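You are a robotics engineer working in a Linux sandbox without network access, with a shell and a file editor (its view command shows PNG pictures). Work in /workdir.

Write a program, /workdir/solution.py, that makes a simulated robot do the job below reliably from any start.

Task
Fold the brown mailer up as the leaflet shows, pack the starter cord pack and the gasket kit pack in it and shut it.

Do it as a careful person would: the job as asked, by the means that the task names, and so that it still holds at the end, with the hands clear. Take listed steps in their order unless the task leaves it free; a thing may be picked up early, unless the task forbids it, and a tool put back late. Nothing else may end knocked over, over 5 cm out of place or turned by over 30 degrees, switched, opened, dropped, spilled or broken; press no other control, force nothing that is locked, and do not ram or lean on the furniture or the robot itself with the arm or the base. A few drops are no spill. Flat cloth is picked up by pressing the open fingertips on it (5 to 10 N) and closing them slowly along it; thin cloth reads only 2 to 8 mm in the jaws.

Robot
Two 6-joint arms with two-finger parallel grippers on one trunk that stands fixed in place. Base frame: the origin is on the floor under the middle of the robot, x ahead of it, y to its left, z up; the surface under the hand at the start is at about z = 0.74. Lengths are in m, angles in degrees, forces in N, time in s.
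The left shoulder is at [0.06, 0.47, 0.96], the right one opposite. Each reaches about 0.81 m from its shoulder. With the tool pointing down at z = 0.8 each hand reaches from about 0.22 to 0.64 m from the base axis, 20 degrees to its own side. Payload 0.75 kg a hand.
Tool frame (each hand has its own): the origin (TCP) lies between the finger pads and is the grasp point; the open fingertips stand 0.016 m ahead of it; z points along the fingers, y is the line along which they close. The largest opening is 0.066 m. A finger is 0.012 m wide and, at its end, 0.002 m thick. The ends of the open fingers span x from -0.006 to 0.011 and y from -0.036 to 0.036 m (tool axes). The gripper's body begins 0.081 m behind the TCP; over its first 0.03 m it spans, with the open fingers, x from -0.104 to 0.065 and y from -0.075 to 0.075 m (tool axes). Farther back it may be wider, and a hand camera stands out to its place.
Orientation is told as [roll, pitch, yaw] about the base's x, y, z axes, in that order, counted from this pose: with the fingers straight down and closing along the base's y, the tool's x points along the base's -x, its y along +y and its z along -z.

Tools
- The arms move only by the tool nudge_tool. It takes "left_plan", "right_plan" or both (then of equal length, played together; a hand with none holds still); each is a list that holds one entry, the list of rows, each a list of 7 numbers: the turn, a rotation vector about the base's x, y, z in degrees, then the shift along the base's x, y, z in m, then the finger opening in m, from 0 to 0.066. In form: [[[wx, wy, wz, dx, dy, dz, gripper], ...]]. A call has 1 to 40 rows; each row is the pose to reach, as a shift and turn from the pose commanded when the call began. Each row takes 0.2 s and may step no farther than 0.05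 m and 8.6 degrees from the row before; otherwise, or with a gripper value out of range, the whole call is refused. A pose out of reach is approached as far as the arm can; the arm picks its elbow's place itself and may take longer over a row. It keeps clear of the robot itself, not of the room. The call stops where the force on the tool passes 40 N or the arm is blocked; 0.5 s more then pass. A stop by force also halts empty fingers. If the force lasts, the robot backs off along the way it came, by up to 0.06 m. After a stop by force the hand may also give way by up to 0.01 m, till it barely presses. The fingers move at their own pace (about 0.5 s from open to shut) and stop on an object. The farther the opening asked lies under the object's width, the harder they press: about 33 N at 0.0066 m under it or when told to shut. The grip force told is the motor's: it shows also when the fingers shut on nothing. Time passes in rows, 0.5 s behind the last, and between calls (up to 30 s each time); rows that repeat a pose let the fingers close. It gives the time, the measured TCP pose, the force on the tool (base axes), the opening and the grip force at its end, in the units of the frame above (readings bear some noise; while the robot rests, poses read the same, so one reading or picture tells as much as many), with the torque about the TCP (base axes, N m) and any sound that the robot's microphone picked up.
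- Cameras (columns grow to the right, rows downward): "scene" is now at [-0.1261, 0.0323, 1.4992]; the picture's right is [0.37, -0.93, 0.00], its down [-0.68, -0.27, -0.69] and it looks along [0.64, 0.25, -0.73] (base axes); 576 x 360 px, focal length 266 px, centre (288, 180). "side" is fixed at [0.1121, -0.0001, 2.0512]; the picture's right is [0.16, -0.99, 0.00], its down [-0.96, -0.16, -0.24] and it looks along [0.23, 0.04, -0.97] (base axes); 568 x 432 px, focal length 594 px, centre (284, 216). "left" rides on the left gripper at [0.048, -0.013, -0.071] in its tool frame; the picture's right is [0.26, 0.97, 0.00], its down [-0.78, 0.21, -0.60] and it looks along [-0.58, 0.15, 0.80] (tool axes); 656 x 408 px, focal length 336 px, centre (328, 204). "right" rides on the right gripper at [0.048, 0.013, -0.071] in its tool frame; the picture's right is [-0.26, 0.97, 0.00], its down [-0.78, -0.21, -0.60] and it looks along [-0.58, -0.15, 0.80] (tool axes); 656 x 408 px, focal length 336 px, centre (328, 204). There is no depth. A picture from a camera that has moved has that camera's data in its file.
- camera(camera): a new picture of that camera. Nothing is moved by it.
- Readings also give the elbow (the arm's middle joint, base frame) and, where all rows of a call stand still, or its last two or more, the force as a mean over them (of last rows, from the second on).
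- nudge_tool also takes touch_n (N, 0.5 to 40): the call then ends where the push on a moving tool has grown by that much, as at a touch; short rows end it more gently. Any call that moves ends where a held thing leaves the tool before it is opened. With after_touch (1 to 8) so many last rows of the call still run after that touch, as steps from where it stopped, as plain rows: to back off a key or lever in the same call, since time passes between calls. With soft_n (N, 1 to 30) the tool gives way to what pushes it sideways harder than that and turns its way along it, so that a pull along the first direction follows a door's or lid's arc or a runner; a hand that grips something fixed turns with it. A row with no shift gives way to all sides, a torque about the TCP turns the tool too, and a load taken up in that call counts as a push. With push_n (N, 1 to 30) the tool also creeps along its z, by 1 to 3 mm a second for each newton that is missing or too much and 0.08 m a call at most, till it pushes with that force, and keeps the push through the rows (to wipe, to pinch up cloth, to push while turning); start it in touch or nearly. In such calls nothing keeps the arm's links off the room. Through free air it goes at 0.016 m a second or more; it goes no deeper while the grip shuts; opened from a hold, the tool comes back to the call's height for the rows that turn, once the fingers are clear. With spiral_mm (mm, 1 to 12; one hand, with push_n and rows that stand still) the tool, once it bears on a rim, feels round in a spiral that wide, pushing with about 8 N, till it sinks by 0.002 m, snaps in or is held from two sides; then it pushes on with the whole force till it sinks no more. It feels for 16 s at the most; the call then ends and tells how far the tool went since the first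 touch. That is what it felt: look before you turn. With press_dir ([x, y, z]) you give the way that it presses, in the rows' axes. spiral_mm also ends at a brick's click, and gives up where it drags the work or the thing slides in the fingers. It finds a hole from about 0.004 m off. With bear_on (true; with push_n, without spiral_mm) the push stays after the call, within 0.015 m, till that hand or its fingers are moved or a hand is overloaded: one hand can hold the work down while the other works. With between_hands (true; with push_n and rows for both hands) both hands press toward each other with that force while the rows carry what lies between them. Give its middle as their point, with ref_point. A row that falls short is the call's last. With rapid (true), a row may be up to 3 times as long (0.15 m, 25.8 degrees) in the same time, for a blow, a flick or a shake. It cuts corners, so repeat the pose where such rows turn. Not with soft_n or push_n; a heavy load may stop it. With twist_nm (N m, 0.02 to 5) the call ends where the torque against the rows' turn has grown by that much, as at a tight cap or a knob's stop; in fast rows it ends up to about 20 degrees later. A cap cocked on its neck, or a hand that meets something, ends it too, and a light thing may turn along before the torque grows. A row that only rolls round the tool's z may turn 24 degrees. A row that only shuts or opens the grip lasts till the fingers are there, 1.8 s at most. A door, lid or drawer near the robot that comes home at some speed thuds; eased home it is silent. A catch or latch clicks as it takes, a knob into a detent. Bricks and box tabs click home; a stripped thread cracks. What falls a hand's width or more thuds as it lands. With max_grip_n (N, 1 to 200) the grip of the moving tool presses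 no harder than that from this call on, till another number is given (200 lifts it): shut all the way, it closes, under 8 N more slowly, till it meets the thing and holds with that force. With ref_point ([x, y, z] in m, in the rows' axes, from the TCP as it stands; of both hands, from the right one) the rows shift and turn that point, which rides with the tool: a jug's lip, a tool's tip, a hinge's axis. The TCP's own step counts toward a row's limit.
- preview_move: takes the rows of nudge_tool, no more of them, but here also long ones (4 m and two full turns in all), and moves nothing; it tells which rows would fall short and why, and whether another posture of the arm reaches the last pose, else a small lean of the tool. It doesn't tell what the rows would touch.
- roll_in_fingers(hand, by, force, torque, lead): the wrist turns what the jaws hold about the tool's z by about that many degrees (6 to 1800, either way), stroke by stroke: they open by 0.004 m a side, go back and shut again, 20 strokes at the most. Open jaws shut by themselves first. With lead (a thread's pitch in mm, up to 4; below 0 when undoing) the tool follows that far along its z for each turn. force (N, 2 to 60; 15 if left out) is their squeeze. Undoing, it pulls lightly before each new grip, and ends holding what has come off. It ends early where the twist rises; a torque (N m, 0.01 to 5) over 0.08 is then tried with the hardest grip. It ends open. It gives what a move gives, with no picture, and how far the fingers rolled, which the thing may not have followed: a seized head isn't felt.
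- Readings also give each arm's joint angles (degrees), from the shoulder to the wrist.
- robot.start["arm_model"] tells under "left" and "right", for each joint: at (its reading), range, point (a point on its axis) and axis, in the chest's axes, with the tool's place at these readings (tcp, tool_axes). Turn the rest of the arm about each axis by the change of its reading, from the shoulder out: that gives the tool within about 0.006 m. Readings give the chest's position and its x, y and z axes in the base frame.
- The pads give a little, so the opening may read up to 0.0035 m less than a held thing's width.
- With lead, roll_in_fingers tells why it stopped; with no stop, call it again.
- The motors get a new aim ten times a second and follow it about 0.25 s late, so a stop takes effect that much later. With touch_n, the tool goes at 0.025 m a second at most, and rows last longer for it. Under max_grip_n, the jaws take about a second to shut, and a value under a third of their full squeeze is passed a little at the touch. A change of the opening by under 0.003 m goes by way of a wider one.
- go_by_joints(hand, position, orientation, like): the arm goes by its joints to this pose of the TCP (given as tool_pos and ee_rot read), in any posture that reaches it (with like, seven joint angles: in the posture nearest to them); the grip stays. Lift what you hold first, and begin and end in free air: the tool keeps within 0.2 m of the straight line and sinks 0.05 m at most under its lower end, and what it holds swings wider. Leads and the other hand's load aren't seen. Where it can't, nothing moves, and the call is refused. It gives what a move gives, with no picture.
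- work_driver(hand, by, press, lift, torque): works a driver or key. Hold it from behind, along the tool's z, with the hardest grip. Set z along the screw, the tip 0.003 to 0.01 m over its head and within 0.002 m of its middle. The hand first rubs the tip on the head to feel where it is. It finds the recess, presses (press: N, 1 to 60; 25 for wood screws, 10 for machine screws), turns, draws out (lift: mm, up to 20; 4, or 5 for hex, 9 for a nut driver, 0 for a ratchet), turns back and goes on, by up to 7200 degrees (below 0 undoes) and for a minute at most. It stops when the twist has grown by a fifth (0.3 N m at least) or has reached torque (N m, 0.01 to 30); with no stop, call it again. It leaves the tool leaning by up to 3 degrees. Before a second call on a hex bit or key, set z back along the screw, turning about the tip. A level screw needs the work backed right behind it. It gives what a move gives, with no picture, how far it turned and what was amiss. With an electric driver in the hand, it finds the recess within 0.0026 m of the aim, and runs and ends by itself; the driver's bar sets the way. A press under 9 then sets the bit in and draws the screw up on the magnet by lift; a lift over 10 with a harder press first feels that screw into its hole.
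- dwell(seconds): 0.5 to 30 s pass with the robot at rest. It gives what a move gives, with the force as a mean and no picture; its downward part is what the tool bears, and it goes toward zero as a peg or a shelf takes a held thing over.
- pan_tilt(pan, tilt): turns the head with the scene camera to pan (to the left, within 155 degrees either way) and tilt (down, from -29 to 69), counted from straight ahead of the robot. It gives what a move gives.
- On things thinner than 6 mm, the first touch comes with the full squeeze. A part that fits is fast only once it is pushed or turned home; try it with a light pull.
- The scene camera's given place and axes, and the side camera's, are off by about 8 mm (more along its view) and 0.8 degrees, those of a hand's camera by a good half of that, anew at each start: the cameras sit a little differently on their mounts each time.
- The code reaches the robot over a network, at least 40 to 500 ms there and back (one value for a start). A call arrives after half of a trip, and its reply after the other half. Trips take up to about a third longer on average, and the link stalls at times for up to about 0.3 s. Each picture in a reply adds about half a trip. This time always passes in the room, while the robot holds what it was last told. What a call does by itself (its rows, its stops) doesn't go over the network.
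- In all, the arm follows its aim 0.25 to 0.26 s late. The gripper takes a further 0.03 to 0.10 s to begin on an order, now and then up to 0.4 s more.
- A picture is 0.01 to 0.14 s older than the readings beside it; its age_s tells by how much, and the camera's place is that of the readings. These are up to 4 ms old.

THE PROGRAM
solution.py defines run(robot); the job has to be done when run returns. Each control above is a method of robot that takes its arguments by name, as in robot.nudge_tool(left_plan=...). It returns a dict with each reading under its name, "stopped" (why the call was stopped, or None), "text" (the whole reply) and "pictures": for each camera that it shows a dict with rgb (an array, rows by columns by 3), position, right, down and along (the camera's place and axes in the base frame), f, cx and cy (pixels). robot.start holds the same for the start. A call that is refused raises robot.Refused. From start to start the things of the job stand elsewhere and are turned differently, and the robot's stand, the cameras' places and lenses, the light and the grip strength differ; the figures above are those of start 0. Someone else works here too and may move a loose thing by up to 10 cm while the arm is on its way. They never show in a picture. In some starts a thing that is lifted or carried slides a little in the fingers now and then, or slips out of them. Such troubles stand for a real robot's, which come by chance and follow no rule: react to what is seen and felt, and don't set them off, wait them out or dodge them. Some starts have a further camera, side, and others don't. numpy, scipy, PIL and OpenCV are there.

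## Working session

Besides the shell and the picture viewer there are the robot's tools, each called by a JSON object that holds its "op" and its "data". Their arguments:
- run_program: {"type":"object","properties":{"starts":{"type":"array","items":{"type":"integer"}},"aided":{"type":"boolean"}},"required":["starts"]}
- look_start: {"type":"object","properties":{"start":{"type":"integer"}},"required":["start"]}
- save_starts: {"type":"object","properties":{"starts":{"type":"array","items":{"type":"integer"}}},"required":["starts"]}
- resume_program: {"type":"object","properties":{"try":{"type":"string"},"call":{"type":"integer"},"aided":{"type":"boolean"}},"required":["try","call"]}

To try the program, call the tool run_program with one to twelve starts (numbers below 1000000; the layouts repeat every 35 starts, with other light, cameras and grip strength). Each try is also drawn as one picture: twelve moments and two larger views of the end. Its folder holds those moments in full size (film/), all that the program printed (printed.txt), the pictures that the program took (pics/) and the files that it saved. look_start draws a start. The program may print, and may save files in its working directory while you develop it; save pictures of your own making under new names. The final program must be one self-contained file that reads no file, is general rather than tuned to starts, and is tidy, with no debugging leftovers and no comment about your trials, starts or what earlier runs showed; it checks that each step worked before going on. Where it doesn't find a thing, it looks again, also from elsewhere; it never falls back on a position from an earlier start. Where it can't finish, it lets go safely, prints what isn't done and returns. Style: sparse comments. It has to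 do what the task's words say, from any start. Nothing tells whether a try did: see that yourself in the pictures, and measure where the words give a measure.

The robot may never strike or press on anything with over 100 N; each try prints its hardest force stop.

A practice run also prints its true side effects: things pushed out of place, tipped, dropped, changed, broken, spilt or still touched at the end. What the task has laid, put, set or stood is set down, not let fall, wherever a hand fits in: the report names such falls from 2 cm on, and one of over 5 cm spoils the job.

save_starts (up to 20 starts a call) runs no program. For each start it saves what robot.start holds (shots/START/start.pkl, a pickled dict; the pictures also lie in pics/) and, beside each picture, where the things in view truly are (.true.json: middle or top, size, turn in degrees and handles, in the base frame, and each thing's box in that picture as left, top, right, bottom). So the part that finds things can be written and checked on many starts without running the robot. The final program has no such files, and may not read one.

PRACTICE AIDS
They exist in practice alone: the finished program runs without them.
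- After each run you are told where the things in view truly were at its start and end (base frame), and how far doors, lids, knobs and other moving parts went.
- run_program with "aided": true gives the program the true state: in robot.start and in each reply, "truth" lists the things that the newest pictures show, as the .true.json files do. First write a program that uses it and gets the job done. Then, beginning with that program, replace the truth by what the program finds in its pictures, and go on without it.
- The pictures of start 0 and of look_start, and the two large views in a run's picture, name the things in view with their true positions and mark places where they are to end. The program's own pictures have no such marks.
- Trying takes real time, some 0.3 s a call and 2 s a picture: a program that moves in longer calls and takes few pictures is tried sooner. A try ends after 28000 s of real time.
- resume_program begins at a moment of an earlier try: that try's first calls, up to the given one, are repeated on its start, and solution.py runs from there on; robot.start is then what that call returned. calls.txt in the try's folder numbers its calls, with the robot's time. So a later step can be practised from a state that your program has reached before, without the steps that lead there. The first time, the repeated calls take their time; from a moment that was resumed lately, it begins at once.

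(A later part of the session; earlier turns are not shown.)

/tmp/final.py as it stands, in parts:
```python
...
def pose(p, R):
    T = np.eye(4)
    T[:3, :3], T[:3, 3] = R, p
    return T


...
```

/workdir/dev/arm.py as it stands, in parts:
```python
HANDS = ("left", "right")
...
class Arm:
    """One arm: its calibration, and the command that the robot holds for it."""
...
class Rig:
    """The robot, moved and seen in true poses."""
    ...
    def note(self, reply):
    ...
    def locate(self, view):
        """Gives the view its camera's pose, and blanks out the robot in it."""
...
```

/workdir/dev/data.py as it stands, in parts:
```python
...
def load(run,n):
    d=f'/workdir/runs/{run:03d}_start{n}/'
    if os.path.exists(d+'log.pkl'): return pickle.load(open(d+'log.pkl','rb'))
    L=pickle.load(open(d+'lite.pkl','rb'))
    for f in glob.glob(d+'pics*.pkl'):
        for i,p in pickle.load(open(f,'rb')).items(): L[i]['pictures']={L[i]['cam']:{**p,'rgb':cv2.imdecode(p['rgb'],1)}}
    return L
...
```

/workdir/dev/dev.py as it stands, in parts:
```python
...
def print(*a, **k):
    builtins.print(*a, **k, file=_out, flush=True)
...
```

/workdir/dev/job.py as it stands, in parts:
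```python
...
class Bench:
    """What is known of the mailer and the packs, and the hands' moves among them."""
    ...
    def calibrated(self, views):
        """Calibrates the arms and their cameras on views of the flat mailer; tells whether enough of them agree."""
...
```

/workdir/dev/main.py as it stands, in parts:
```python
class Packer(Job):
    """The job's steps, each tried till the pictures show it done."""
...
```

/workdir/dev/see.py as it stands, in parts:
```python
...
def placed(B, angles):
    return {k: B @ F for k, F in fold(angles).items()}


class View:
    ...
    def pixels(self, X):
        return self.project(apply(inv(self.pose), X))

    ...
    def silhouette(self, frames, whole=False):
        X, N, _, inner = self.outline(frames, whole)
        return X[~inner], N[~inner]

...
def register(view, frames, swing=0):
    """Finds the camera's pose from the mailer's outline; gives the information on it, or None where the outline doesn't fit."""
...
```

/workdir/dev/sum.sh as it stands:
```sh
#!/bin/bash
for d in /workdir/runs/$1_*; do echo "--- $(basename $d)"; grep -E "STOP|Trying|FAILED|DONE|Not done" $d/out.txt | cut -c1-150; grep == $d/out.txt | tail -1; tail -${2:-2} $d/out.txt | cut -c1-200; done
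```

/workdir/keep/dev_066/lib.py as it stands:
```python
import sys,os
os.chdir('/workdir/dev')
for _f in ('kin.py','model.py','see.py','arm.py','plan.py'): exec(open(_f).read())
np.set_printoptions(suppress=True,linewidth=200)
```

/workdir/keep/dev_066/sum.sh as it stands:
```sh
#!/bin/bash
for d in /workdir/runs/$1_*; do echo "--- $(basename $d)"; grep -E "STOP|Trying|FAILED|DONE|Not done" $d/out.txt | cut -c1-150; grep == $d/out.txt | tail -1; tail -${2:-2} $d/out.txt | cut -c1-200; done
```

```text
truly, at the start (base frame, m): brown mailer middle [0.335, 0.236, 0.741], turned -112.0 degrees; starter cord pack middle [0.507, 0.418, 0.749], turned -91.0 degrees; brown mailer inside top [0.338, 0.234, 0.743], turned -112.0 degrees; gasket kit pack middle [0.328, -0.175, 0.749], turned 166.0 degrees; brown mailer left front ear middle [0.297, 0.375, 0.741], turned to -0.0 degrees (shut 90.0, open 0.0); brown mailer left outer wall middle [0.381, 0.352, 0.741], turned to -0.0 degrees (shut 90.0, open 0.0); brown mailer left wall top middle [0.394, 0.384, 0.741], turned to 0.0 degrees (shut 90.0, open 0.0); brown mailer left inner wall middle [0.407, 0.416, 0.741], turned to 0.0 degrees (shut 90.0, open 0.0); brown mailer right inner wall middle [0.263, 0.056, 0.741], turned to 0.0 degrees (shut 90.0, open 0.0); brown mailer front wall middle [0.253, 0.268, 0.741], turned to 0.0 degrees (shut 90.0, open 0.0); brown mailer right wall top middle [0.275, 0.087, 0.741], turned to 0.0 degrees (shut 90.0, open 0.0); brown mailer right outer wall middle [0.288, 0.12, 0.741], turned to -0.0 degrees (shut 90.0, open 0.0); brown mailer right back ear middle [0.373, 0.097, 0.741], turned to 0.0 degrees (shut 90.0, open 0.0); brown mailer left back ear middle [0.458, 0.31,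 0.741], turned to 0.0 degrees (shut 90.0, open 0.0); brown mailer right front ear middle [0.212, 0.161, 0.741], turned to -0.0 degrees (shut 90.0, open 0.0); brown mailer right lid wing middle [0.458, 0.073, 0.741], turned to 0.0 degrees (shut 90.0, open 0.0)
truly, at the end (base frame, m): brown mailer middle [0.394, 0.003, 0.741], turned -89.0 degrees; starter cord pack middle [0.394, 0.035, 0.752], turned -179.0 degrees; brown mailer inside top [0.398, 0.003, 0.743], turned -89.0 degrees; gasket kit pack middle [0.399, -0.03, 0.752], turned -180.0 degrees; brown mailer left wall top middle [0.393, 0.093, 0.805], turned to 80.2 degrees (shut 90.0, open 0.0); brown mailer right wall top middle [0.395, -0.087, 0.805], turned to 79.9 degrees (shut 90.0, open 0.0); brown mailer left front ear middle [0.359, 0.093, 0.774], turned to 89.5 degrees (shut 90.0, open 0.0); brown mailer left outer wall middle [0.393, 0.096, 0.773], turned to 89.6 degrees (shut 90.0, open 0.0); brown mailer left lid wing middle [0.397, 0.085, 0.779], turned to 89.0 degrees (shut 90.0, open 0.0); brown mailer left inner wall middle [0.393, 0.089, 0.775], turned to 99.1 degrees (shut 90.0, open 0.0); brown mailer right front ear middle [0.361, -0.088, 0.774], turned to 89.5 degrees (shut 90.0, open 0.0); brown mailer right outer wall middle [0.395, -0.091, 0.773], turned to 89.6 degrees (shut 90.0, open 0.0); brown mailer left back ear middle [0.425, 0.093, 0.772], turned to 89.5 degrees (shut 90.0, open 0.0); brown mailer right lid wing middle [0.399, -0.079, 0.779], turned to 89.0 degrees (shut 90.0, open 0.0); brown mailer right inner wall middle [0.395, -0.083, 0.775], turned to 99.3 degrees (shut 90.0, open 0.0); brown mailer right back ear middle [0.427, -0.087, 0.772], turned to 89.5 degrees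 (shut 90.0, open 0.0)
truly, parts that move: brown mailer left front ear turns from 90 (shut) to 0 (open) degrees: -0 at the start, -25.5 to 152.1 on the way, 89.5 at the end; brown mailer left outer wall turns from 90 (shut) to 0 (open) degrees: -0 at the start, -0 to 90.4 on the way, 89.6 at the end; brown mailer left wall top turns from 90 (shut) to 0 (open) degrees: 0 at the start, -1.2 to 97.7 on the way, 80.2 at the end; brown mailer left inner wall turns from 90 (shut) to 0 (open) degrees: 0 at the start, -0.1 to 107 on the way, 99.1 at the end; brown mailer right inner wall turns from 90 (shut) to 0 (open) degrees: 0 at the start, 0 to 107.8 on the way, 99.3 at the end; brown mailer front wall turns from 90 (shut) to 0 (open) degrees: 0 at the start, 0 to 144.8 on the way, 85.5 at the end; brown mailer right wall top turns from 90 (shut) to 0 (open) degrees: 0 at the start, -0.1 to 96.3 on the way, 79.9 at the end; brown mailer right outer wall turns from 90 (shut) to 0 (open) degrees: -0 at the start, -0 to 90.4 on the way, 89.6 at the end

start 3530: the program ran to its end; ended at 1121 s after 543 calls; force stops 0; side effects: none; picture: runs/072_start3530/film.png
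truly, at the start (base frame, m): brown mailer middle [0.35, -0.065, 0.741], turned -80.0 degrees; starter cord pack middle [0.507, 0.343, 0.749], turned -143.0 degrees; brown mailer inside top [0.354, -0.064, 0.743], turned -80.0 degrees; gasket kit pack middle [0.516, -0.256, 0.749], turned 74.0 degrees; brown mailer right inner wall middle [0.384, -0.256, 0.741], turned to 0.0 degrees (shut 90.0, open 0.0); brown mailer right wall top middle [0.378, -0.222, 0.741], turned to 0.0 degrees (shut 90.0, open 0.0); brown mailer right outer wall middle [0.372, -0.188, 0.741], turned to -0.0 degrees (shut 90.0, open 0.0); brown mailer left inner wall middle [0.316, 0.126, 0.741], turned to 0.0 degrees (shut 90.0, open 0.0); brown mailer right back ear middle [0.455, -0.163, 0.741], turned to 0.0 degrees (shut 90.0, open 0.0); brown mailer left wall top middle [0.322, 0.092, 0.741], turned to 0.0 degrees (shut 90.0, open 0.0); brown mailer left outer wall middle [0.328, 0.058, 0.741], turned to -0.0 degrees (shut 90.0, open 0.0); brown mailer right front ear middle [0.285, -0.193, 0.741], turned to -0.0 degrees (shut 90.0, open 0.0); brown mailer left back ear middle [0.415, 0.063, 0.741], turned to 0.0 degrees (shut 90.0, open 0.0); brown mailer left front ear middle [0.244, 0.033, 0.741], turned to -0.0 degrees (shut 90.0, open 0.0); brown mailer right lid wing middle [0.54, -0.138, 0.741], turned to 0.0 degrees (shut 90.0, open 0.0); brown mailer back wall middle [0.437, -0.049, 0.741], turned to -0.0 degrees (shut 90.0, open 0.0)
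truly, at the end (base frame, m): brown mailer middle [0.395, 0.011, 0.741], turned -92.0 degrees; starter cord pack middle [0.399, 0.044, 0.752], turned 177.0 degrees; brown mailer inside top [0.399, 0.011, 0.743], turned -92.0 degrees; gasket kit pack middle [0.397, -0.02, 0.752], turned 178.0 degrees; brown mailer left wall top middle [0.399, 0.102, 0.805], turned to 80.3 degrees (shut 90.0, open 0.0); brown mailer right wall top middle [0.392, -0.079, 0.805], turned to 79.6 degrees (shut 90.0, open 0.0); brown mailer left front ear middle [0.365, 0.103, 0.773], turned to 89.5 degrees (shut 90.0, open 0.0); brown mailer left outer wall middle [0.399, 0.105, 0.773], turned to 89.6 degrees (shut 90.0, open 0.0); brown mailer left lid wing middle [0.403, 0.094, 0.779], turned to 89.0 degrees (shut 90.0, open 0.0); brown mailer left inner wall middle [0.399, 0.098, 0.775], turned to 98.9 degrees (shut 90.0, open 0.0); brown mailer left back ear middle [0.432, 0.1, 0.772], turned to 89.5 degrees (shut 90.0, open 0.0); brown mailer right outer wall middle [0.391, -0.082, 0.773], turned to 89.6 degrees (shut 90.0, open 0.0); brown mailer right front ear middle [0.358, -0.077, 0.773], turned to 89.5 degrees (shut 90.0, open 0.0); brown mailer right lid wing middle [0.396, -0.071, 0.779], turned to 89.0 degrees (shut 90.0, open 0.0); brown mailer right inner wall middle [0.392, -0.075, 0.775], turned to 99.7 degrees (shut 90.0, open 0.0); brown mailer right back ear middle [0.424, -0.08, 0.772], turned to 89.5 degrees (shut 90.0, open 0.0)
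truly, parts that move: brown mailer right inner wall turns from 90 (shut) to 0 (open) degrees: 0 at the start, -0.2 to 111 on the way, 99.7 at the end; brown mailer right wall top turns from 90 (shut) to 0 (open) degrees: 0 at the start, -1 to 95.9 on the way, 79.6 at the end; brown mailer right outer wall turns from 90 (shut) to 0 (open) degrees: -0 at the start, -0.1 to 90.4 on the way, 89.6 at the end; brown mailer left inner wall turns from 90 (shut) to 0 (open) degrees: 0 at the start, 0 to 104.2 on the way, 98.9 at the end; brown mailer right back ear turns from 90 (shut) to 0 (open) degrees: 0 at the start, -19.6 to 153.4 on the way, 89.5 at the end; brown mailer left wall top turns from 90 (shut) to 0 (open) degrees: 0 at the start, 0 to 96.4 on the way, 80.3 at the end; brown mailer left outer wall turns from 90 (shut) to 0 (open) degrees: -0 at the start, -0 to 90.4 on the way, 89.6 at the end; brown mailer right front ear turns from 90 (shut) to 0 (open) degrees: -0 at the start, -25.2 to 152.3 on the way, 89.5 at the end

start 3533: the program ran to its end; ended at 1225 s after 528 calls; force stops 0; side effects: none; picture: runs/072_start3533/film.png
truly, at the start (base frame, m): brown mailer middle [0.333, 0.052, 0.741], turned -79.0 degrees; starter cord pack middle [0.436, 0.429, 0.749], turned 34.0 degrees; brown mailer inside top [0.337, 0.053, 0.743], turned -79.0 degrees; gasket kit pack middle [0.45, -0.214, 0.749], turned -136.0 degrees; brown mailer right outer wall middle [0.357, -0.07, 0.741], turned to -0.0 degrees (shut 90.0, open 0.0); brown mailer right wall top middle [0.364, -0.105, 0.741], turned to 0.0 degrees (shut 90.0, open 0.0); brown mailer right inner wall middle [0.37, -0.138, 0.741], turned to 0.0 degrees (shut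 90.0, open 0.0); brown mailer right front ear middle [0.27, -0.077, 0.741], turned to -0.0 degrees (shut 90.0, open 0.0); brown mailer right back ear middle [0.44, -0.044, 0.741], turned to 0.0 degrees (shut 90.0, open 0.0); brown mailer left back ear middle [0.396, 0.182, 0.741], turned to 0.0 degrees (shut 90.0, open 0.0); brown mailer left wall top middle [0.302, 0.209, 0.741], turned to 0.0 degrees (shut 90.0, open 0.0); brown mailer left outer wall middle [0.309, 0.175, 0.741], turned to -0.0 degrees (shut 90.0, open 0.0); brown mailer left inner wall middle [0.295, 0.243, 0.741], turned to 0.0 degrees (shut 90.0, open 0.0); brown mailer front wall middle [0.247, 0.035, 0.741], turned to 0.0 degrees (shut 90.0, open 0.0); brown mailer back wall middle [0.419, 0.069, 0.741], turned to -0.0 degrees (shut 90.0, open 0.0); brown mailer left lid wing middle [0.484, 0.189, 0.741], turned to 0.0 degrees (shut 90.0, open 0.0)
truly, at the end (base frame, m): brown mailer middle [0.394, 0.006, 0.741], turned -92.0 degrees; starter cord pack middle [0.399, 0.039, 0.752], turned -1.0 degrees; brown mailer inside top [0.398, 0.006, 0.743], turned -92.0 degrees; gasket kit pack middle [0.399, -0.026, 0.752], turned -2.0 degrees; brown mailer left wall top middle [0.397, 0.096, 0.805], turned to 79.6 degrees (shut 90.0, open 0.0); brown mailer right wall top middle [0.392, -0.084, 0.805], turned to 80.2 degrees (shut 90.0, open 0.0); brown mailer left front ear middle [0.363, 0.097, 0.773], turned to 89.5 degrees (shut 90.0, open 0.0); brown mailer left outer wall middle [0.397, 0.099, 0.773], turned to 89.6 degrees (shut 90.0, open 0.0); brown mailer left lid wing middle [0.399, 0.088, 0.779], turned to 89.0 degrees (shut 90.0, open 0.0); brown mailer left inner wall middle [0.397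, 0.092, 0.775], turned to 99.6 degrees (shut 90.0, open 0.0); brown mailer right outer wall middle [0.392, -0.088, 0.773], turned to 89.6 degrees (shut 90.0, open 0.0); brown mailer right front ear middle [0.358, -0.083, 0.773], turned to 89.5 degrees (shut 90.0, open 0.0); brown mailer right inner wall middle [0.392, -0.081, 0.775], turned to 99.1 degrees (shut 90.0, open 0.0); brown mailer left back ear middle [0.428, 0.095, 0.772], turned to 89.5 degrees (shut 90.0, open 0.0); brown mailer lid middle [0.396, 0.006, 0.802], turned to 92.4 degrees (shut 90.0, open 0.0); brown mailer front wall middle [0.336, 0.007, 0.773], turned to 86.5 degrees (shut 90.0, open 0.0)
truly, parts that move: brown mailer right outer wall turns from 90 (shut) to 0 (open) degrees: -0 at the start, -0.1 to 90.4 on the way, 89.6 at the end; brown mailer right wall top turns from 90 (shut) to 0 (open) degrees: 0 at the start, -0.2 to 96.8 on the way, 80.2 at the end; brown mailer right inner wall turns from 90 (shut) to 0 (open) degrees: 0 at the start, -0.3 to 111.6 on the way, 99.1 at the end; brown mailer right front ear turns from 90 (shut) to 0 (open) degrees: -0 at the start, -25.8 to 151.9 on the way, 89.5 at the end; brown mailer right back ear turns from 90 (shut) to 0 (open) degrees: 0 at the start, -15.8 to 153.8 on the way, 89.5 at the end; brown mailer left back ear turns from 90 (shut) to 0 (open) degrees: 0 at the start, -25.2 to 155.9 on the way, 89.5 at the end; brown mailer left wall top turns from 90 (shut) to 0 (open) degrees: 0 at the start, -0.9 to 95.5 on the way, 79.6 at the end; brown mailer left outer wall turns from 90 (shut) to 0 (open) degrees: -0 at the start, -0.1 to 90.2 on the way, 89.6 at the end
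```

```bash
cd /workdir/dev; ./sum.sh 072 1 2>&1 | cut -c1-170; cat ../runs/072_start3511/out.txt ../runs/072_start3517/out.txt | cut -c1-150; grep -E "moved|calibrated" ../runs/07[12]*/out.txt | cut -c8-90
```

```text
--- 072_start3506
Trying again: the mailer doesn't look as expected
#517 STOP out of reach
Trying again: the mailer doesn't look as expected
#558 STOP out of reach
Trying again: the mailer doesn't look as expected
#598 STOP out of reach
DONE 1373.5
== #495 11 shut the lid t=1049
DONE 1373.5
--- 072_start3508
#345 STOP stopped in row 17 (left hand): the held thing left the tool; the commanded pose is now the measured one
#400 STOP stopped in row 19 (right hand): the force on the tool passed its limit at 40 N (the readings are from after th
DONE 1106.9
== #488 11 shut the lid t=1007
DONE 1106.9
--- 072_start3510
#346 STOP stopped in row 20 (left hand): the held thing left the tool; the commanded pose is now the measured one
#401 STOP stopped in row 19 (right hand): the held thing left the tool; the commanded pose is now the measured one
DONE 1090.9
== #489 11 shut the lid t=997
DONE 1090.9
--- 072_start3511
FAILED survey:1048 < devrun:1753 Failed('too few clear views of the mailer')
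== #0 0 find the mailer t=0
FAILED survey:1048 < devrun:1753 Failed('too few clear views of the mailer')
--- 072_start3512
#323 STOP stopped in row 18 (left hand): the held thing left the tool; the commanded pose is now the measured one
DONE 1071.5
== #463 11 shut the lid t=976
DONE 1071.5
--- 072_start3515
#508 STOP stopped in row 19 (right hand): the held thing left the tool; the commanded pose is now the measured one
DONE 1477.2
== #612 11 shut the lid t=1369
DONE 1477.2
--- 072_start3516
#416 STOP stopped in row 17 (right hand): the held thing left the tool; the commanded pose is now the measured one
DONE 1187.3
== #503 11 shut the lid t=1086
DONE 1187.3
--- 072_start3517
FAILED survey:1048 < devrun:1753 Failed('too few clear views of the mailer')
== #0 0 find the mailer t=0
FAILED survey:1048 < devrun:1753 Failed('too few clear views of the mailer')
--- 072_start3520
#184 STOP stopped in row 11 (left hand): the force on the tool passed its limit at 40 N (the readings are from after the
Trying again: the right hand was stopped
#389 STOP stopped in row 15 (left hand): the held thing left the tool; the commanded pose is now the measured one
#445 STOP stopped in row 17 (right hand): the held thing left the tool; the commanded pose is now the measured one
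DONE 1288.2
== #534 11 shut the lid t=1182
DONE 1288.2
--- 072_start3530
#352 STOP stopped in row 17 (left hand): the held thing left the tool; the commanded pose is now the measured one
DONE 1120.0
== #493 11 shut the lid t=1020
DONE 1120.0
--- 072_start3533
DONE 1223.4
== #480 11 shut the lid t=1118
DONE 1223.4
== #0 0 find the mailer t=0
#70 moved 0.0001 0.04 l tip (-130,108,279) push (-2,-0,5) F3 g66 box(1,-2,3)  
#70 calibrated 8/18 [2.7] l tip (-127,115,278) push (0,0,0) F3 g66 box(4,0,0)  
#136 moved 0.0001 0.00 l tip (-137,104,288) push (2,0,-8) F2 g66 box(1,-2,3)  
#136 calibrated 7/18 [1.7] l tip (-128,112,288) push (0,0,0) F2 g66 box(3,-1,0)  
#202 moved 0.0001 0.03 l tip (-136,106,285) push (0,-0,-4) F1 g66 box(1,-2,3)  
#202 calibrated 6/18 [1.8] l tip (-127,115,285) push (0,0,0) F1 g66 box(4,-1,-0)  
FAILED survey:1048 < devrun:1753 Failed('too few clear views of the mailer')
== #0 0 find the mailer t=0
#68 moved 0.0005 0.03 l tip (37,345,286) push (2,-2,-5) F2 g66 box(-20,0,3)  
#68 calibrated 5/18 [3.6] l tip (75,339,290) push (0,0,0) F2 g66 box(-5,4,0)  
#133 moved 0.0005 0.02 l tip (43,339,290) push (2,-2,-5) F2 g66 box(-20,0,3)  
#133 calibrated 9/18 [2.5 6.5] l tip (73,339,286) push (0,0,0) F2 g66 box(-2,2,-0)  
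#198 moved 0.0004 0.01 l tip (38,340,278) push (-1,1,6) F2 g66 box(-20,0,3)  
#198 calibrated 5/18 [2.1] l tip (75,338,278) push (0,0,0) F2 g66 box(2,3,0)  
FAILED survey:1048 < devrun:1753 Failed('too few clear views of the mailer')
/071_start3516/out.txt:#67 moved 0.0003 0.01 l tip (156,244,281) push (-2,2,2) F1 g
/071_start3516/out.txt:#67 calibrated 18/18 [1.9 2.3 3.7] l tip (161,239,280) push 
/071_start3518/out.txt:#67 moved 0.0000 0.00 l tip (206,252,275) push (-0,1,8) F1 g
/071_start3518/out.txt:#67 calibrated 18/18 [2.  2.4 4.3] l tip (216,236,274) push 
/071_start3518/out.txt:#388 REFUSED go_by_joints it found no way there; nothing mov
/071_start3518/out.txt:#388 REFUSED go_by_joints it found no way there; nothing mov
/071_start3518/out.txt:#388 REFUSED go_by_joints it found no way there; nothing mov
/071_start3521/out.txt:#70 moved 0.0001 0.00 l tip (7,327,291) push (1,-1,-10) F2 g
/071_start3521/out.txt:#70 calibrated 18/18 [2.1 2.5 4.1] l tip (23,319,286) push (
/071_start3522/out.txt:#69 moved 0.0000 0.01 l tip (-134,335,291) push (2,-2,-10) F
/071_start3522/out.txt:#69 calibrated 18/18 [2.1 2.3 4.5] l tip (-144,312,293) push
/071_start3523/out.txt:#71 moved 0.0001 0.01 l tip (-66,172,287) push (2,-1,-6) F2 
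/071_start3523/out.txt:#71 calibrated 18/18 [2.4 3.8 6.8] l tip (-87,186,286) push 
/071_start3528/out.txt:#70 moved 0.0008 0.03 l tip (7,199,291) push (1,-2,-9) F3 g6
/071_start3528/out.txt:#70 calibrated 18/18 [1.8 2.1 4.8] l tip (17,227,288) push (
/071_start3535/out.txt:#69 moved 0.0002 0.01 l tip (22,295,290) push (2,-2,-9) F2 g
/071_start3535/out.txt:#69 calibrated 17/18 [2.2 2.7 3.1] l tip (4,306,288) push (0
/071_start3535/out.txt:#357 REFUSED go_by_joints it found no way there; nothing mov
/071_start3536/out.txt:#68 moved 0.0002 0.07 l tip (-37,376,281) push (-3,1,2) F1 g
/071_start3536/out.txt:#68 calibrated 18/18 [1.8 2.2 2.9] l tip (-30,370,278) push 
/071_start3537/out.txt:#70 moved 0.0006 0.02 l tip (7,249,291) push (2,-3,-10) F2 g
/071_start3537/out.txt:#70 calibrated 18/18 [2.4 2.8 5.1] l tip (6,265,290) push (0
/071_start3539/out.txt:#69 moved 0.0001 0.01 l tip (42,326,281) push (-3,2,3) F1 g6
/071_start3539/out.txt:#69 calibrated 18/18 [1.7 2.4 3.2] l tip (65,314,276) push (
/072_start3506/out.txt:#67 moved 0.0010 0.08 l tip (147,281,278) push (-0,1,5) F1 g
/072_start3506/out.txt:#67 calibrated 18/18 [1.8 2.7 4.4] l tip (131,273,277) push 
/072_start3506/out.txt:#558 REFUSED go_by_joints it found no way there; nothing mov
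/072_start3506/out.txt:#598 REFUSED go_by_joints it found no way there; nothing mov
/072_start3508/out.txt:#69 moved 0.0001 0.05 l tip (179,237,282) push (0,-0,1) F0 g
/072_start3508/out.txt:#69 calibrated 18/18 [1.9 2.3 3.7] l tip (179,235,278) push 
/072_start3510/out.txt:#70 moved 0.0009 0.05 l tip (-7,183,280) push (-3,2,4) F1 g6
/072_start3510/out.txt:#70 calibrated 18/18 [2.2 2.8 3.5] l tip (1,199,275) push (0
/072_start3510/out.txt:#346 REFUSED go_by_joints it found no way there; nothing mov
/072_start3511/out.txt:#70 moved 0.0001 0.04 l tip (-130,108,279) push (-2,-0,5) F3
/072_start3511/out.txt:#70 calibrated 8/18 [2.7] l tip (-127,115,278) push (0,0,0) 
/072_start3511/out.txt:#136 moved 0.0001 0.00 l tip (-137,104,288) push (2,0,-8) F2
/072_start3511/out.txt:#136 calibrated 7/18 [1.7] l tip (-128,112,288) push (0,0,0)
/072_start3511/out.txt:#202 moved 0.0001 0.03 l tip (-136,106,285) push (0,-0,-4) F
/072_start3511/out.txt:#202 calibrated 6/18 [1.8] l tip (-127,115,285) push (0,0,0)
/072_start3512/out.txt:#65 moved 0.0003 0.04 l tip (112,111,281) push (-2,2,3) F1 g
/072_start3512/out.txt:#65 calibrated 17/17 [2.6 2.9 4.1] l tip (127,121,279) push 
/072_start3515/out.txt:#65 moved 0.0015 0.34 l tip (16,125,281) push (-3,1,3) F1 g6
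/072_start3515/out.txt:#65 calibrated 8/17 [2.6] l tip (32,131,280) push (0,0,0) F1
/072_start3515/out.txt:#127 moved 0.0003 0.07 l tip (15,122,275) push (-2,2,8) F1 g
/072_start3515/out.txt:#127 calibrated 5/17 [1.3] l tip (27,131,276) push (0,0,0) F
/072_start3515/out.txt:#189 moved 0.0001 0.01 l tip (14,124,275) push (-1,1,8) F0 g
/072_start3515/out.txt:#189 calibrated 12/17 [2.1 3.3] l tip (27,132,275) push (0,0
/072_start3515/out.txt:#508 REFUSED go_by_joints it found no way there; nothing mov
/072_start3515/out.txt:#508 REFUSED go_by_joints it found no way there; nothing mov
/072_start3516/out.txt:#67 moved 0.0001 0.02 l tip (155,243,280) push (-2,2,4) F2 g
/072_start3516/out.txt:#67 calibrated 18/18 [2.3 2.4 3.4] l tip (160,239,279) push 
/072_start3517/out.txt:#68 moved 0.0005 0.03 l tip (37,345,286) push (2,-2,-5) F2 g
/072_start3517/out.txt:#68 calibrated 5/18 [3.6] l tip (75,339,290) push (0,0,0) F2
/072_start3517/out.txt:#133 moved 0.0005 0.02 l tip (43,339,290) push (2,-2,-5) F2 
/072_start3517/out.txt:#133 calibrated 9/18 [2.5 6.5] l tip (73,339,286) push (0,0,
/072_start3517/out.txt:#198 moved 0.0004 0.01 l tip (38,340,278) push (-1,1,6) F2 g
/072_start3517/out.txt:#198 calibrated 5/18 [2.1] l tip (75,338,278) push (0,0,0) F
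/072_start3520/out.txt:#66 moved 0.0001 0.06 l tip (-4,60,287) push (3,-1,-6) F2 g6
/072_start3520/out.txt:#66 calibrated 17/17 [1.9 2.3 4.1] l tip (-7,57,286) push (0
/072_start3520/out.txt:#389 REFUSED go_by_joints it found no way there; nothing mov
/072_start3520/out.txt:#389 REFUSED go_by_joints it found no way there; nothing mov
/072_start3520/out.txt:#389 REFUSED go_by_joints it found no way there; nothing mov
/072_start3520/out.txt:#390 REFUSED go_by_joints it found no way there; nothing mov
/072_start3520/out.txt:#391 REFUSED go_by_joints it found no way there; nothing mov
/072_start3520/out.txt:#393 REFUSED go_by_joints it found no way there; nothing mov
/072_start3520/out.txt:#394 REFUSED go_by_joints it found no way there; nothing mov
/072_start3520/out.txt:#445 REFUSED go_by_joints it found no way there; nothing mov
/072_start3520/out.txt:#445 REFUSED go_by_joints it found no way there; nothing mov
/072_start3520/out.txt:#445 REFUSED go_by_joints it found no way there; nothing mov
/072_start3520/out.txt:#446 REFUSED go_by_joints it found no way there; nothing mov
/072_start3520/out.txt:#447 REFUSED go_by_joints it found no way there; nothing mov
/072_start3530/out.txt:#71 moved 0.0001 0.01 l tip (69,387,285) push (3,-3,-4) F2 g
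/072_start3530/out.txt:#71 calibrated 18/18 [1.8 2.3 3.3] l tip (58,353,285) push (
/072_start3530/out.txt:#352 REFUSED go_by_joints it found no way there; nothing mov
/072_start3533/out.txt:#70 moved 0.0001 0.03 l tip (56,242,286) push (2,-2,-5) F3 g
/072_start3533/out.txt:#70 calibrated 18/18 [1.9 2.3 4.9] l tip (61,237,286) push (
```

```bash
cd /workdir/dev; cat > t84.py <<'E'
from obs import *
import sys
def survey_views(run,n,k=0):
    L=load(run,n); idx=[i for i,e in enumerate(L) if e.get('cam')]
    # first survey: scene, left, right, tours..., scene
    sc=[i for i in idx if L[i]['cam']=='scene']
    sel=[i for i in idx if sc[2*k]<=i<sc[2*k+1]]
    J,A,R,T=pickle.loads(L[sc[2*k+1]-1]['state'])
    rig=Rig.__new__(Rig); rig.__dict__.update(R); rig.arms={h:Arm(h) for h in HANDS}
    for h in HANDS: rig.arms[h].__dict__.update(A[h])
    j=Packer(rig); j.__dict__.update(J); V=[]; rig.white={}; rig.clicks=0
    for i in sel:
        e=L[i]; c=e['cam']; rig.note(e); p=e['pictures'][c]
        v=View(p,rig.white.get(c)); rig.white[c]=v.white; v.rgb=np.asarray(p['rgb'],np.float32); v.camera=c; v.postures={h:(a.q,a.gap) for h,a in rig.arms.items()}; V.append(rig.locate(v))
    return j,V,T
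if __name__=='__main__':
    rows=[]
    for n in (3511,3517,3515):
        j,V,T=survey_views(72,n); print(n,j.rig.white)
        rows.append(np.hstack([cv2.resize(V[i].rgb[...,::-1].astype(np.uint8),(400,250)) for i in (0,3,6,13)]))
        rows.append(np.hstack([cv2.resize(np.dstack([np.clip(V[i].sharp['card']*150,0,255)]*3).astype(np.uint8),(400,250)) for i in (0,3,6,13)]))
    cv2.imwrite('/tmp/a.png',np.vstack(rows))
E
OMP_NUM_THREADS=1 python3 t84.py; diff <(sed -n '/^class View/,/def table_colour/p;/^def register/,$p' see_v2.py) <(sed -n '/^class View/,/def table_colour/p;/^def register/,$p' see.py)
```

```text
3511 {'scene': array([1.1164124, 1.0120299, 0.871133 ], dtype=float32), 'left': array([1.0754023, 1.0197287, 0.9050348], dtype=float32), 'right': array([1.0229425 , 1.0323212 , 0.94419825], dtype=float32)}
3517 {'scene': array([1.0835673, 1.0184281, 0.897672 ], dtype=float32), 'left': array([1.0497853 , 1.0261775 , 0.92451024], dtype=float32), 'right': array([0.96932286, 1.0644917 , 0.910039  ], dtype=float32)}
3515 {'scene': array([1.0740747, 1.014586 , 0.9111484], dtype=float32), 'left': array([1.0606676, 1.0034726, 0.9354662], dtype=float32), 'right': array([1.076299  , 1.0193481 , 0.90407616], dtype=float32)}
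5,6c5,6
<         self.rgb = cv2.GaussianBlur(np.asarray(pic["rgb"], np.float32), (0, 0), 0.7)
<         self.grey = self.rgb.mean(2)
---
>         rgb = cv2.GaussianBlur(np.asarray(pic["rgb"], np.float32), (0, 0), 0.7)
>         self.grey = rgb.mean(2)
8,10c8,10
<         self.white = self.table_colour() if white is None else white
<         R, G, B = (self.rgb / self.white).transpose(2, 0, 1)
<         glare = np.clip((self.rgb[..., 0] - 232) / 20, 0, 1)
---
>         self.white = self.table_colour(rgb) if white is None else white
>         R, G, B = (rgb / self.white).transpose(2, 0, 1)
>         glare = np.clip((rgb[..., 0] - 232) / 20, 0, 1)
12,13c12,15
<                      "green": np.clip((G - np.maximum(R, B)) / (G + 30) / 0.2, 0, 1), "blue": np.clip((B - R) / (B + 30) / 0.35, 0, 1)}
<         self.sharp = {"card": (R - SHARP * B) / (cv2.blur(R, (15, 15)) + 30) / 0.35, "green": self.tint["green"], "blue": self.tint["blue"]}
---
>                      1: np.clip((G - np.maximum(R, B)) / (G + 30) / 0.2, 0, 1), -1: np.clip((B - R) / (B + 30) / 0.35, 0, 1)}
>         self.shade = np.log(self.grey + 20)
>         self.sharp = {"card": (R - 0.8 * B) / (cv2.blur(R, (15, 15)) + 30) / 0.35,
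>                       1: (G - R) / (cv2.blur(G, (9, 9)) + 30) / 0.3, -1: (B - R) / (cv2.blur(B, (9, 9)) + 30) / 0.4}
15c17
<     def table_colour(self):
---
>     def table_colour(self, rgb):
18c20
<     X, N, _ = view.outline(frames, True)
---
>     X, N = view.silhouette(frames, True)
23c25
<         X, N, _ = view.outline(frames)
---
>         X, N = view.silhouette(frames)
27d28
<     view.share = (np.abs(miss) < 1.5).sum() / len(X), len(X)
```

View /tmp/a.png

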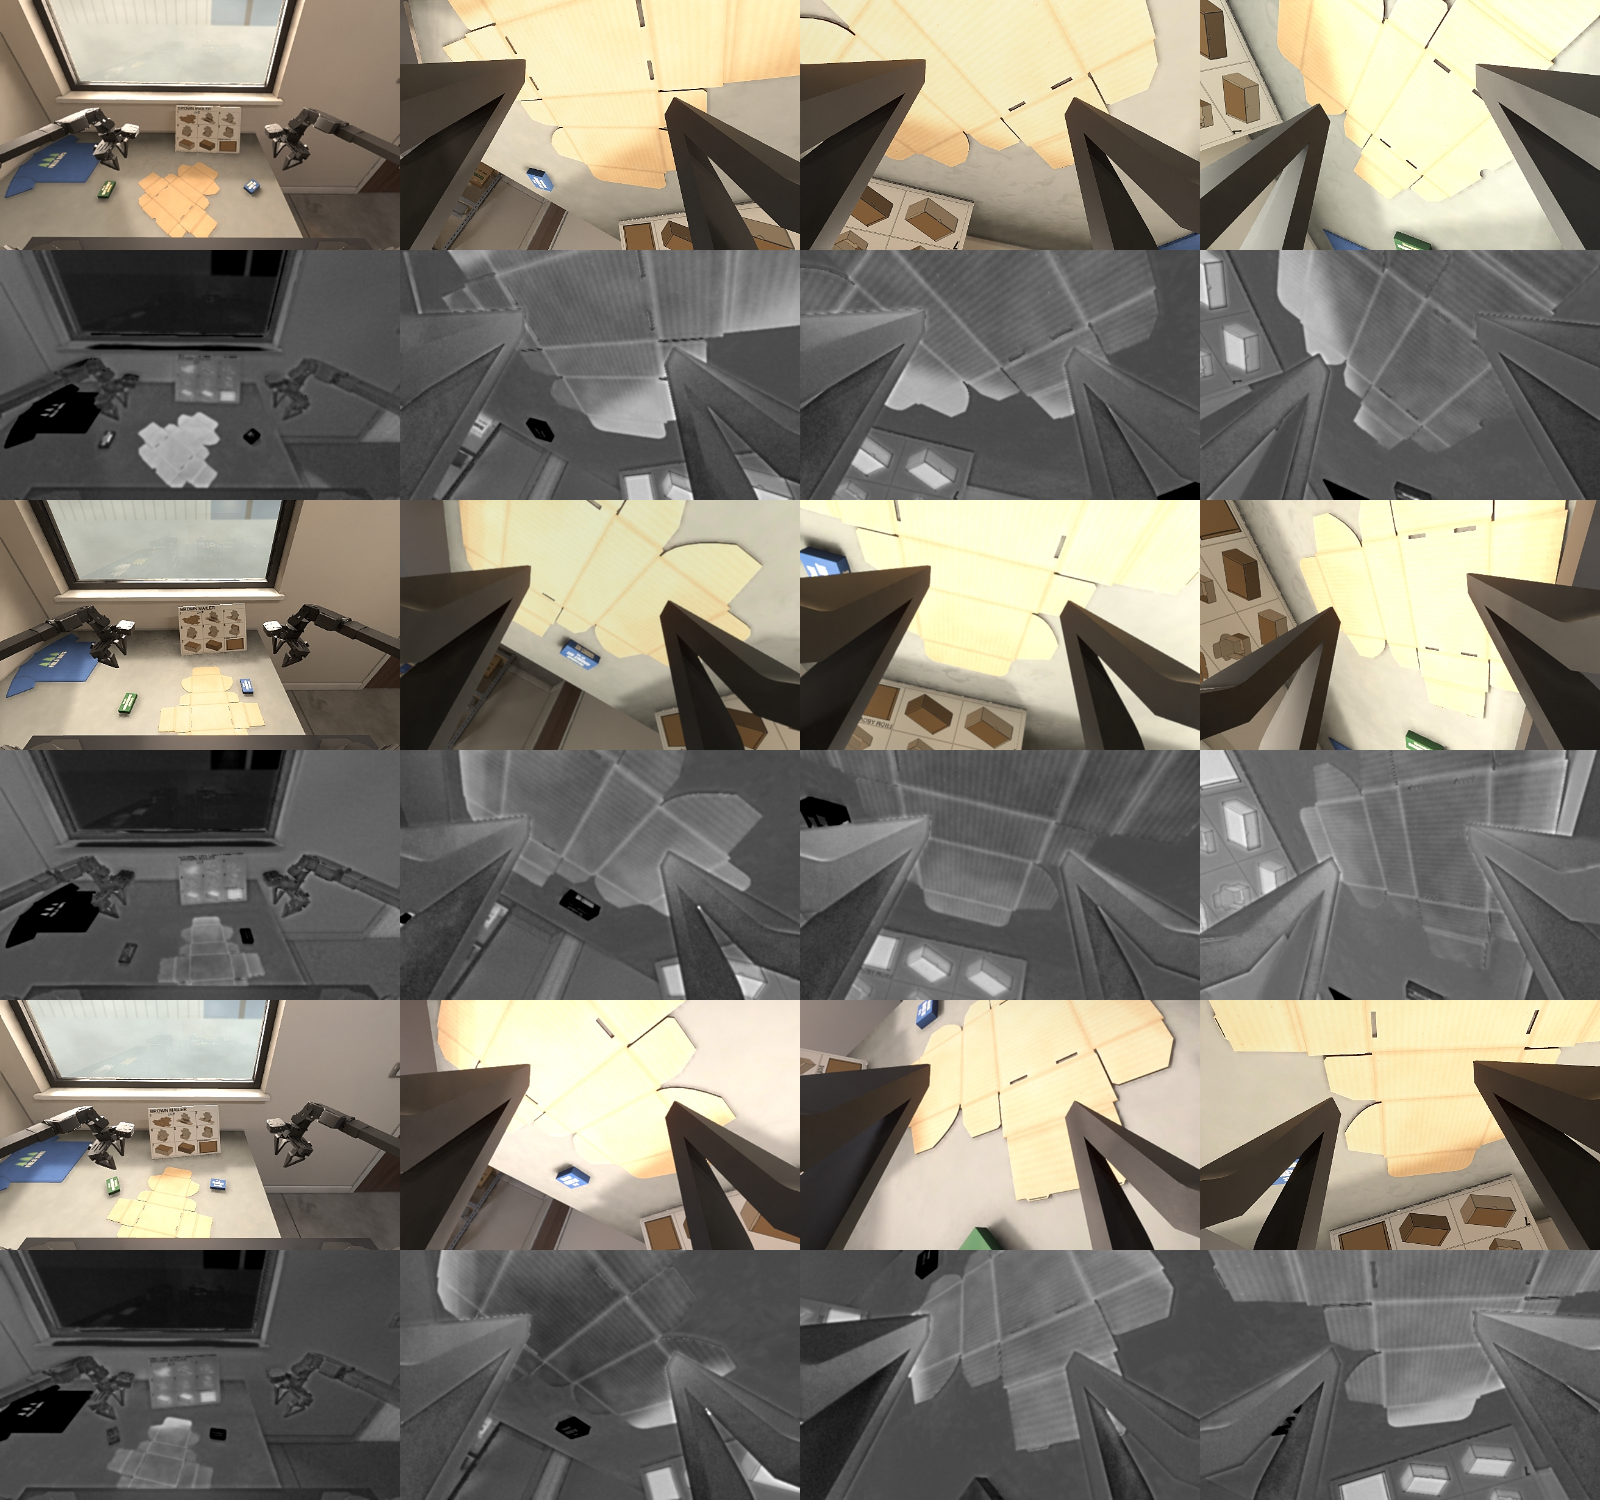

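```bash
cd /workdir/dev; cat > t85.py <<'E'
from t84 import *
import t84, obs, lib, data
np.set_printoptions(precision=1,suppress=True,linewidth=200)
j,V,T=survey_views(72,3515,2)
Bench.st=lambda *a:None
V=V[1:]; print(j.calibrated(V))
# profiles across the true outline
import itertools
for v in V[2:18:3]:
    j.rig.locate(v); register(v,placed(j.B,{}),0); X,N=v.silhouette(placed(j.B,{}))
    if len(X)<10: continue
    px=np.linalg.norm(X-v.pose[:3,3],axis=1,keepdims=True)/v.f
    P=[[map_coordinates(v.rgb[...,c],v.pixels(X+k*px*N).T[::-1],order=1) for c in range(3)] for k in (-5,5)]
    P=np.array(P); o=np.argsort(P[0,2]); print(v.camera,len(X),*[f'{P[0,:,i].round()}|{P[1,:,i].round()}' for i in o[len(o)//8::len(o)//4]])
j,V,T=survey_views(72,3517,1); V=V[1:]; print(j.calibrated(V))
for v in V[2:18:3]:
    j.rig.locate(v); register(v,placed(j.B,{}),0); X,N=v.silhouette(placed(j.B,{}))
    if len(X)<10: continue
    px=np.linalg.norm(X-v.pose[:3,3],axis=1,keepdims=True)/v.f
    P=[[map_coordinates(v.rgb[...,c],v.pixels(X+k*px*N).T[::-1],order=1) for c in range(3)] for k in (-5,5)]
    P=np.array(P); o=np.argsort(P[0,2]); print(v.camera,len(X),*[f'{P[0,:,i].round()}|{P[1,:,i].round()}' for i in o[len(o)//8::len(o)//4]])
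E
OMP_NUM_THREADS=1 python3 t85.py; cat lib.py; grep -c ERR ../runs/072*/out.txt; sed -n '/11 shut/,$p' ../runs/072_start3506/out.txt | cut -c1-170
```

```text
True
left 155 [215. 171. 129.]|[136. 128. 120.] [233. 219. 179.]|[201. 188. 175.] [244. 230. 188.]|[206. 193. 178.] [248. 236. 195.]|[217. 204. 187.]
left 145 [249. 213. 163.]|[179. 165. 154.] [240. 224. 183.]|[177. 165. 154.] [240. 227. 188.]|[209. 196. 182.] [245. 231. 191.]|[212. 198. 185.]
left 178 [250. 198. 146.]|[175. 165. 154.] [255. 236. 182.]|[218. 202. 186.] [255. 250. 201.]|[230. 215. 198.] [255. 255. 214.]|[223. 209. 195.]
right 207 [233. 185. 129.]|[176. 164. 144.] [255. 235. 178.]|[192. 179. 158.] [255. 239. 185.]|[227. 215. 188.] [255. 245. 193.]|[189. 177. 153.]
right 164 [253. 223. 165.]|[0. 0. 0.] [254. 233. 180.]|[177. 165. 143.] [255. 242. 189.]|[221. 209. 186.] [254. 248. 197.]|[216. 203. 179.]
False
left 153 [254. 235. 174.]|[220. 213. 193.] [255. 247. 191.]|[219. 213. 192.] [255. 247. 198.]|[229. 221. 197.] [254. 252. 204.]|[226. 223. 195.]
left 125 [245. 224. 168.]|[177. 171. 152.] [249. 228. 175.]|[218. 211. 190.] [248. 240. 191.]|[218. 211. 190.] [255. 249. 201.]|[219. 215. 192.]
left 178 [238. 211. 155.]|[179. 174. 157.] [241. 219. 168.]|[163. 157. 140.] [233. 224. 176.]|[196. 188. 167.] [234. 227. 181.]|[197. 193. 173.]
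right 169 [255. 223. 164.]|[175. 168. 147.] [254. 243. 189.]|[214. 205. 179.] [255. 248. 200.]|[213. 196. 168.] [255. 255. 205.]|[0. 0. 0.]
right 155 [255. 255. 197.]|[229. 219. 196.] [255. 255. 213.]|[251. 237. 212.] [255. 255. 221.]|[232. 224. 196.] [255. 255. 230.]|[254. 247. 218.]
right 191 [255. 222. 163.]|[155. 148. 130.] [252. 241. 180.]|[190. 182. 161.] [255. 251. 194.]|[225. 213. 188.] [255. 255. 204.]|[231. 220. 194.]
import sys,os
os.chdir('/workdir/dev')
for _f in ('kin.py','model.py','see.py','track.py','arm.py','plan.py'): exec(open(_f).read())
np.set_printoptions(suppress=True,linewidth=200)
../runs/072_start3506/out.txt:6
../runs/072_start3508/out.txt:9
../runs/072_start3510/out.txt:4
../runs/072_start3511/out.txt:0
../runs/072_start3512/out.txt:4
../runs/072_start3515/out.txt:7
../runs/072_start3516/out.txt:3
../runs/072_start3517/out.txt:0
../runs/072_start3520/out.txt:0
../runs/072_start3530/out.txt:1
../runs/072_start3533/out.txt:1
== #495 11 shut the lid t=1049
#503 OBS confirm:wings (390,2,-3) 0.79  
#505 gripped l tip (68,118,122) push (-0,0,0) F12 g2 box(6,-1,1) lid=5 
#505 gripped r tip (69,-118,122) push (-1,-1,1) F7 g2 box(6,-1,1)  
#507 pushed l tip (31,77,124) push (-1,-5,2) F18 g5 box(4,1,-0) wingL=98 wingR=97 
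#507 pushed r tip (30,-75,124) push (-2,3,2) F18 g6 box(4,1,-0)  
#509 eased l tip (-4,83,85) push (1,-1,-1) F13 g4 box(3,-0,-0) wingL=87 wingR=87 
#509 eased r tip (-4,-83,86) push (1,-0,-1) F10 g3 box(3,-0,-0)  
#511 left wing l tip (-51,94,88) push (-1,-0,0) F12 g26 box(3,-0,-0) lid=38 
#515 OBS wings:shut (396,1,-3) 0.58 lid=38 lid 
Trying again: the mailer doesn't look as expected
#517 STOP out of reach
#534 OBS review:until (393,1,-2) 0.84 lid=17 wingL=72 wingR=71 
#544 OBS confirm:wings (395,2,-3) 0.76  
#546 gripped l tip (11,93,112) push (-2,2,2) F2 g2 box(-2,-1,0) back=87 lid=17 wingL=70 wingR=70 
#546 gripped r tip (11,-94,113) push (0,0,-0) F12 g2 box(-2,-1,0)  
#548 pushed l tip (25,78,120) push (-3,-4,3) F17 g4 box(15,-2,0) t3 lid=13 wingL=92 wingR=100 
#548 pushed r tip (24,-75,121) push (-3,3,3) F19 g7 box(15,-2,0) t3  
#550 eased l tip (-9,83,81) push (1,-0,-1) F16 g5 box(-1,0,0) wingL=87 wingR=88 
#550 eased r tip (-9,-82,82) push (1,-0,-1) F12 g2 box(-1,0,0)  
#552 left wing l tip (-56,94,84) push (0,-0,0) F12 g26 box(-1,0,1) lid=43 
#556 OBS wings:shut (397,0,-2) 0.55 lid=42 lid 
Trying again: the mailer doesn't look as expected
#558 STOP out of reach
#558 REFUSED go_by_joints it found no way there; nothing moved
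#574 OBS review:until (395,1,-2) 0.83 lid=21 wingL=79 wingR=80 
#584 OBS confirm:wings (397,1,-1) 0.73  
#586 gripped l tip (6,90,107) push (-1,0,1) F8 g2 box(-1,1,-1) lid=21 wingL=79 wingR=79 
#586 gripped r tip (6,-87,108) push (-1,-1,1) F8 g2 box(-1,1,-1)  
#588 pushed l tip (23,78,120) push (-1,-6,2) F19 g6 box(22,3,-1) t5 lid=15 wingL=98 wingR=92 
#588 pushed r tip (23,-77,120) push (-2,4,3) F16 g5 box(22,3,-1) t5  
#590 eased l tip (-10,82,79) push (-0,1,0) F15 g4 box(-0,-0,-1) wingL=88 wingR=88 
#590 eased r tip (-9,-82,82) push (-0,-1,-1) F9 g3 box(-0,-0,-1)  
#592 left wing l tip (-58,94,84) push (1,-1,-1) F11 g26 box(-1,-0,0) lid=44 
#596 OBS wings:shut (397,-1,-1) 0.58 lid=42 lid 
Trying again: the mailer doesn't look as expected
#598 STOP out of reach
#598 REFUSED go_by_joints it found no way there; nothing moved
#614 OBS review:until (395,-0,-1) 0.84 lid=22 wingL=79 wingR=85  ERR:wingR=78
#624 OBS confirm:wings (397,-1,1) 0.66   ERR(1.3,-0.8,1.8) ERR:wingR=78
#626 gripped l tip (5,90,105) push (0,-0,1) F9 g3 box(-2,3,-1) t1 lid=22 wingL=80 wingR=83 
#626 gripped r tip (5,-84,108) push (-1,-2,0) F5 g2 box(-2,3,-1) t1  
#628 pushed l tip (24,78,119) push (-2,-5,3) F17 g7 box(23,6,-1) t6 lid=16 wingL=100 wingR=91 
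#628 pushed r tip (24,-76,122) push (-2,4,2) F14 g4 box(23,6,-1) t6  
#630 eased l tip (-9,83,79) push (-1,1,1) F16 g4 box(-2,1,-1) wingL=87 wingR=88 
#630 eased r tip (-9,-82,83) push (0,-1,-1) F10 g3 box(-2,1,-1)  
#632 left wing l tip (-57,94,83) push (-0,-0,1) F13 g26 box(-3,-0,0) lid=42 
#636 OBS wings:shut (395,-1,2) 0.62 lid=42 lid 
#645 OBS confirm:shut (395,1,2) 0.72   ERR(1.6,2.1,0.8)
#646 astride(np.float64(41.89361080422139), np.float64(63.51580843956054)) l tip (-19,20,132) push (-0,-1,-2) F17 g63 box(-2,-2,0) tuck=63 
#648 left wing r tip (-59,-89,81) push (0,1,1) F13 g26 box(-2,-3,0)  
#653 astride(70, 101) l tip (-32,19,81) push (3,-2,-3) F6 g51 box(2,-2,-1) back=89 lid=71 tuck=98 
#654 astride(72,) l tip (-43,19,91) push (-0,-1,-2) F12 g66 box(-1,-2,0)  
#655 astride(98,) l tip (-46,18,64) push (1,-4,-8) F13 g66 box(-1,-3,0) lid=94 tuck=86 wingL=89 
#657 astride(75,) l tip (-47,20,83) push (0,-0,1) F6 g66 box(-1,-3,0)  
#664 OBS review:until (394,-2,2) 0.82 lid=91 wingL=80 wingR=89 wingR  ERR:wingL=89
DONE 1373.5
```

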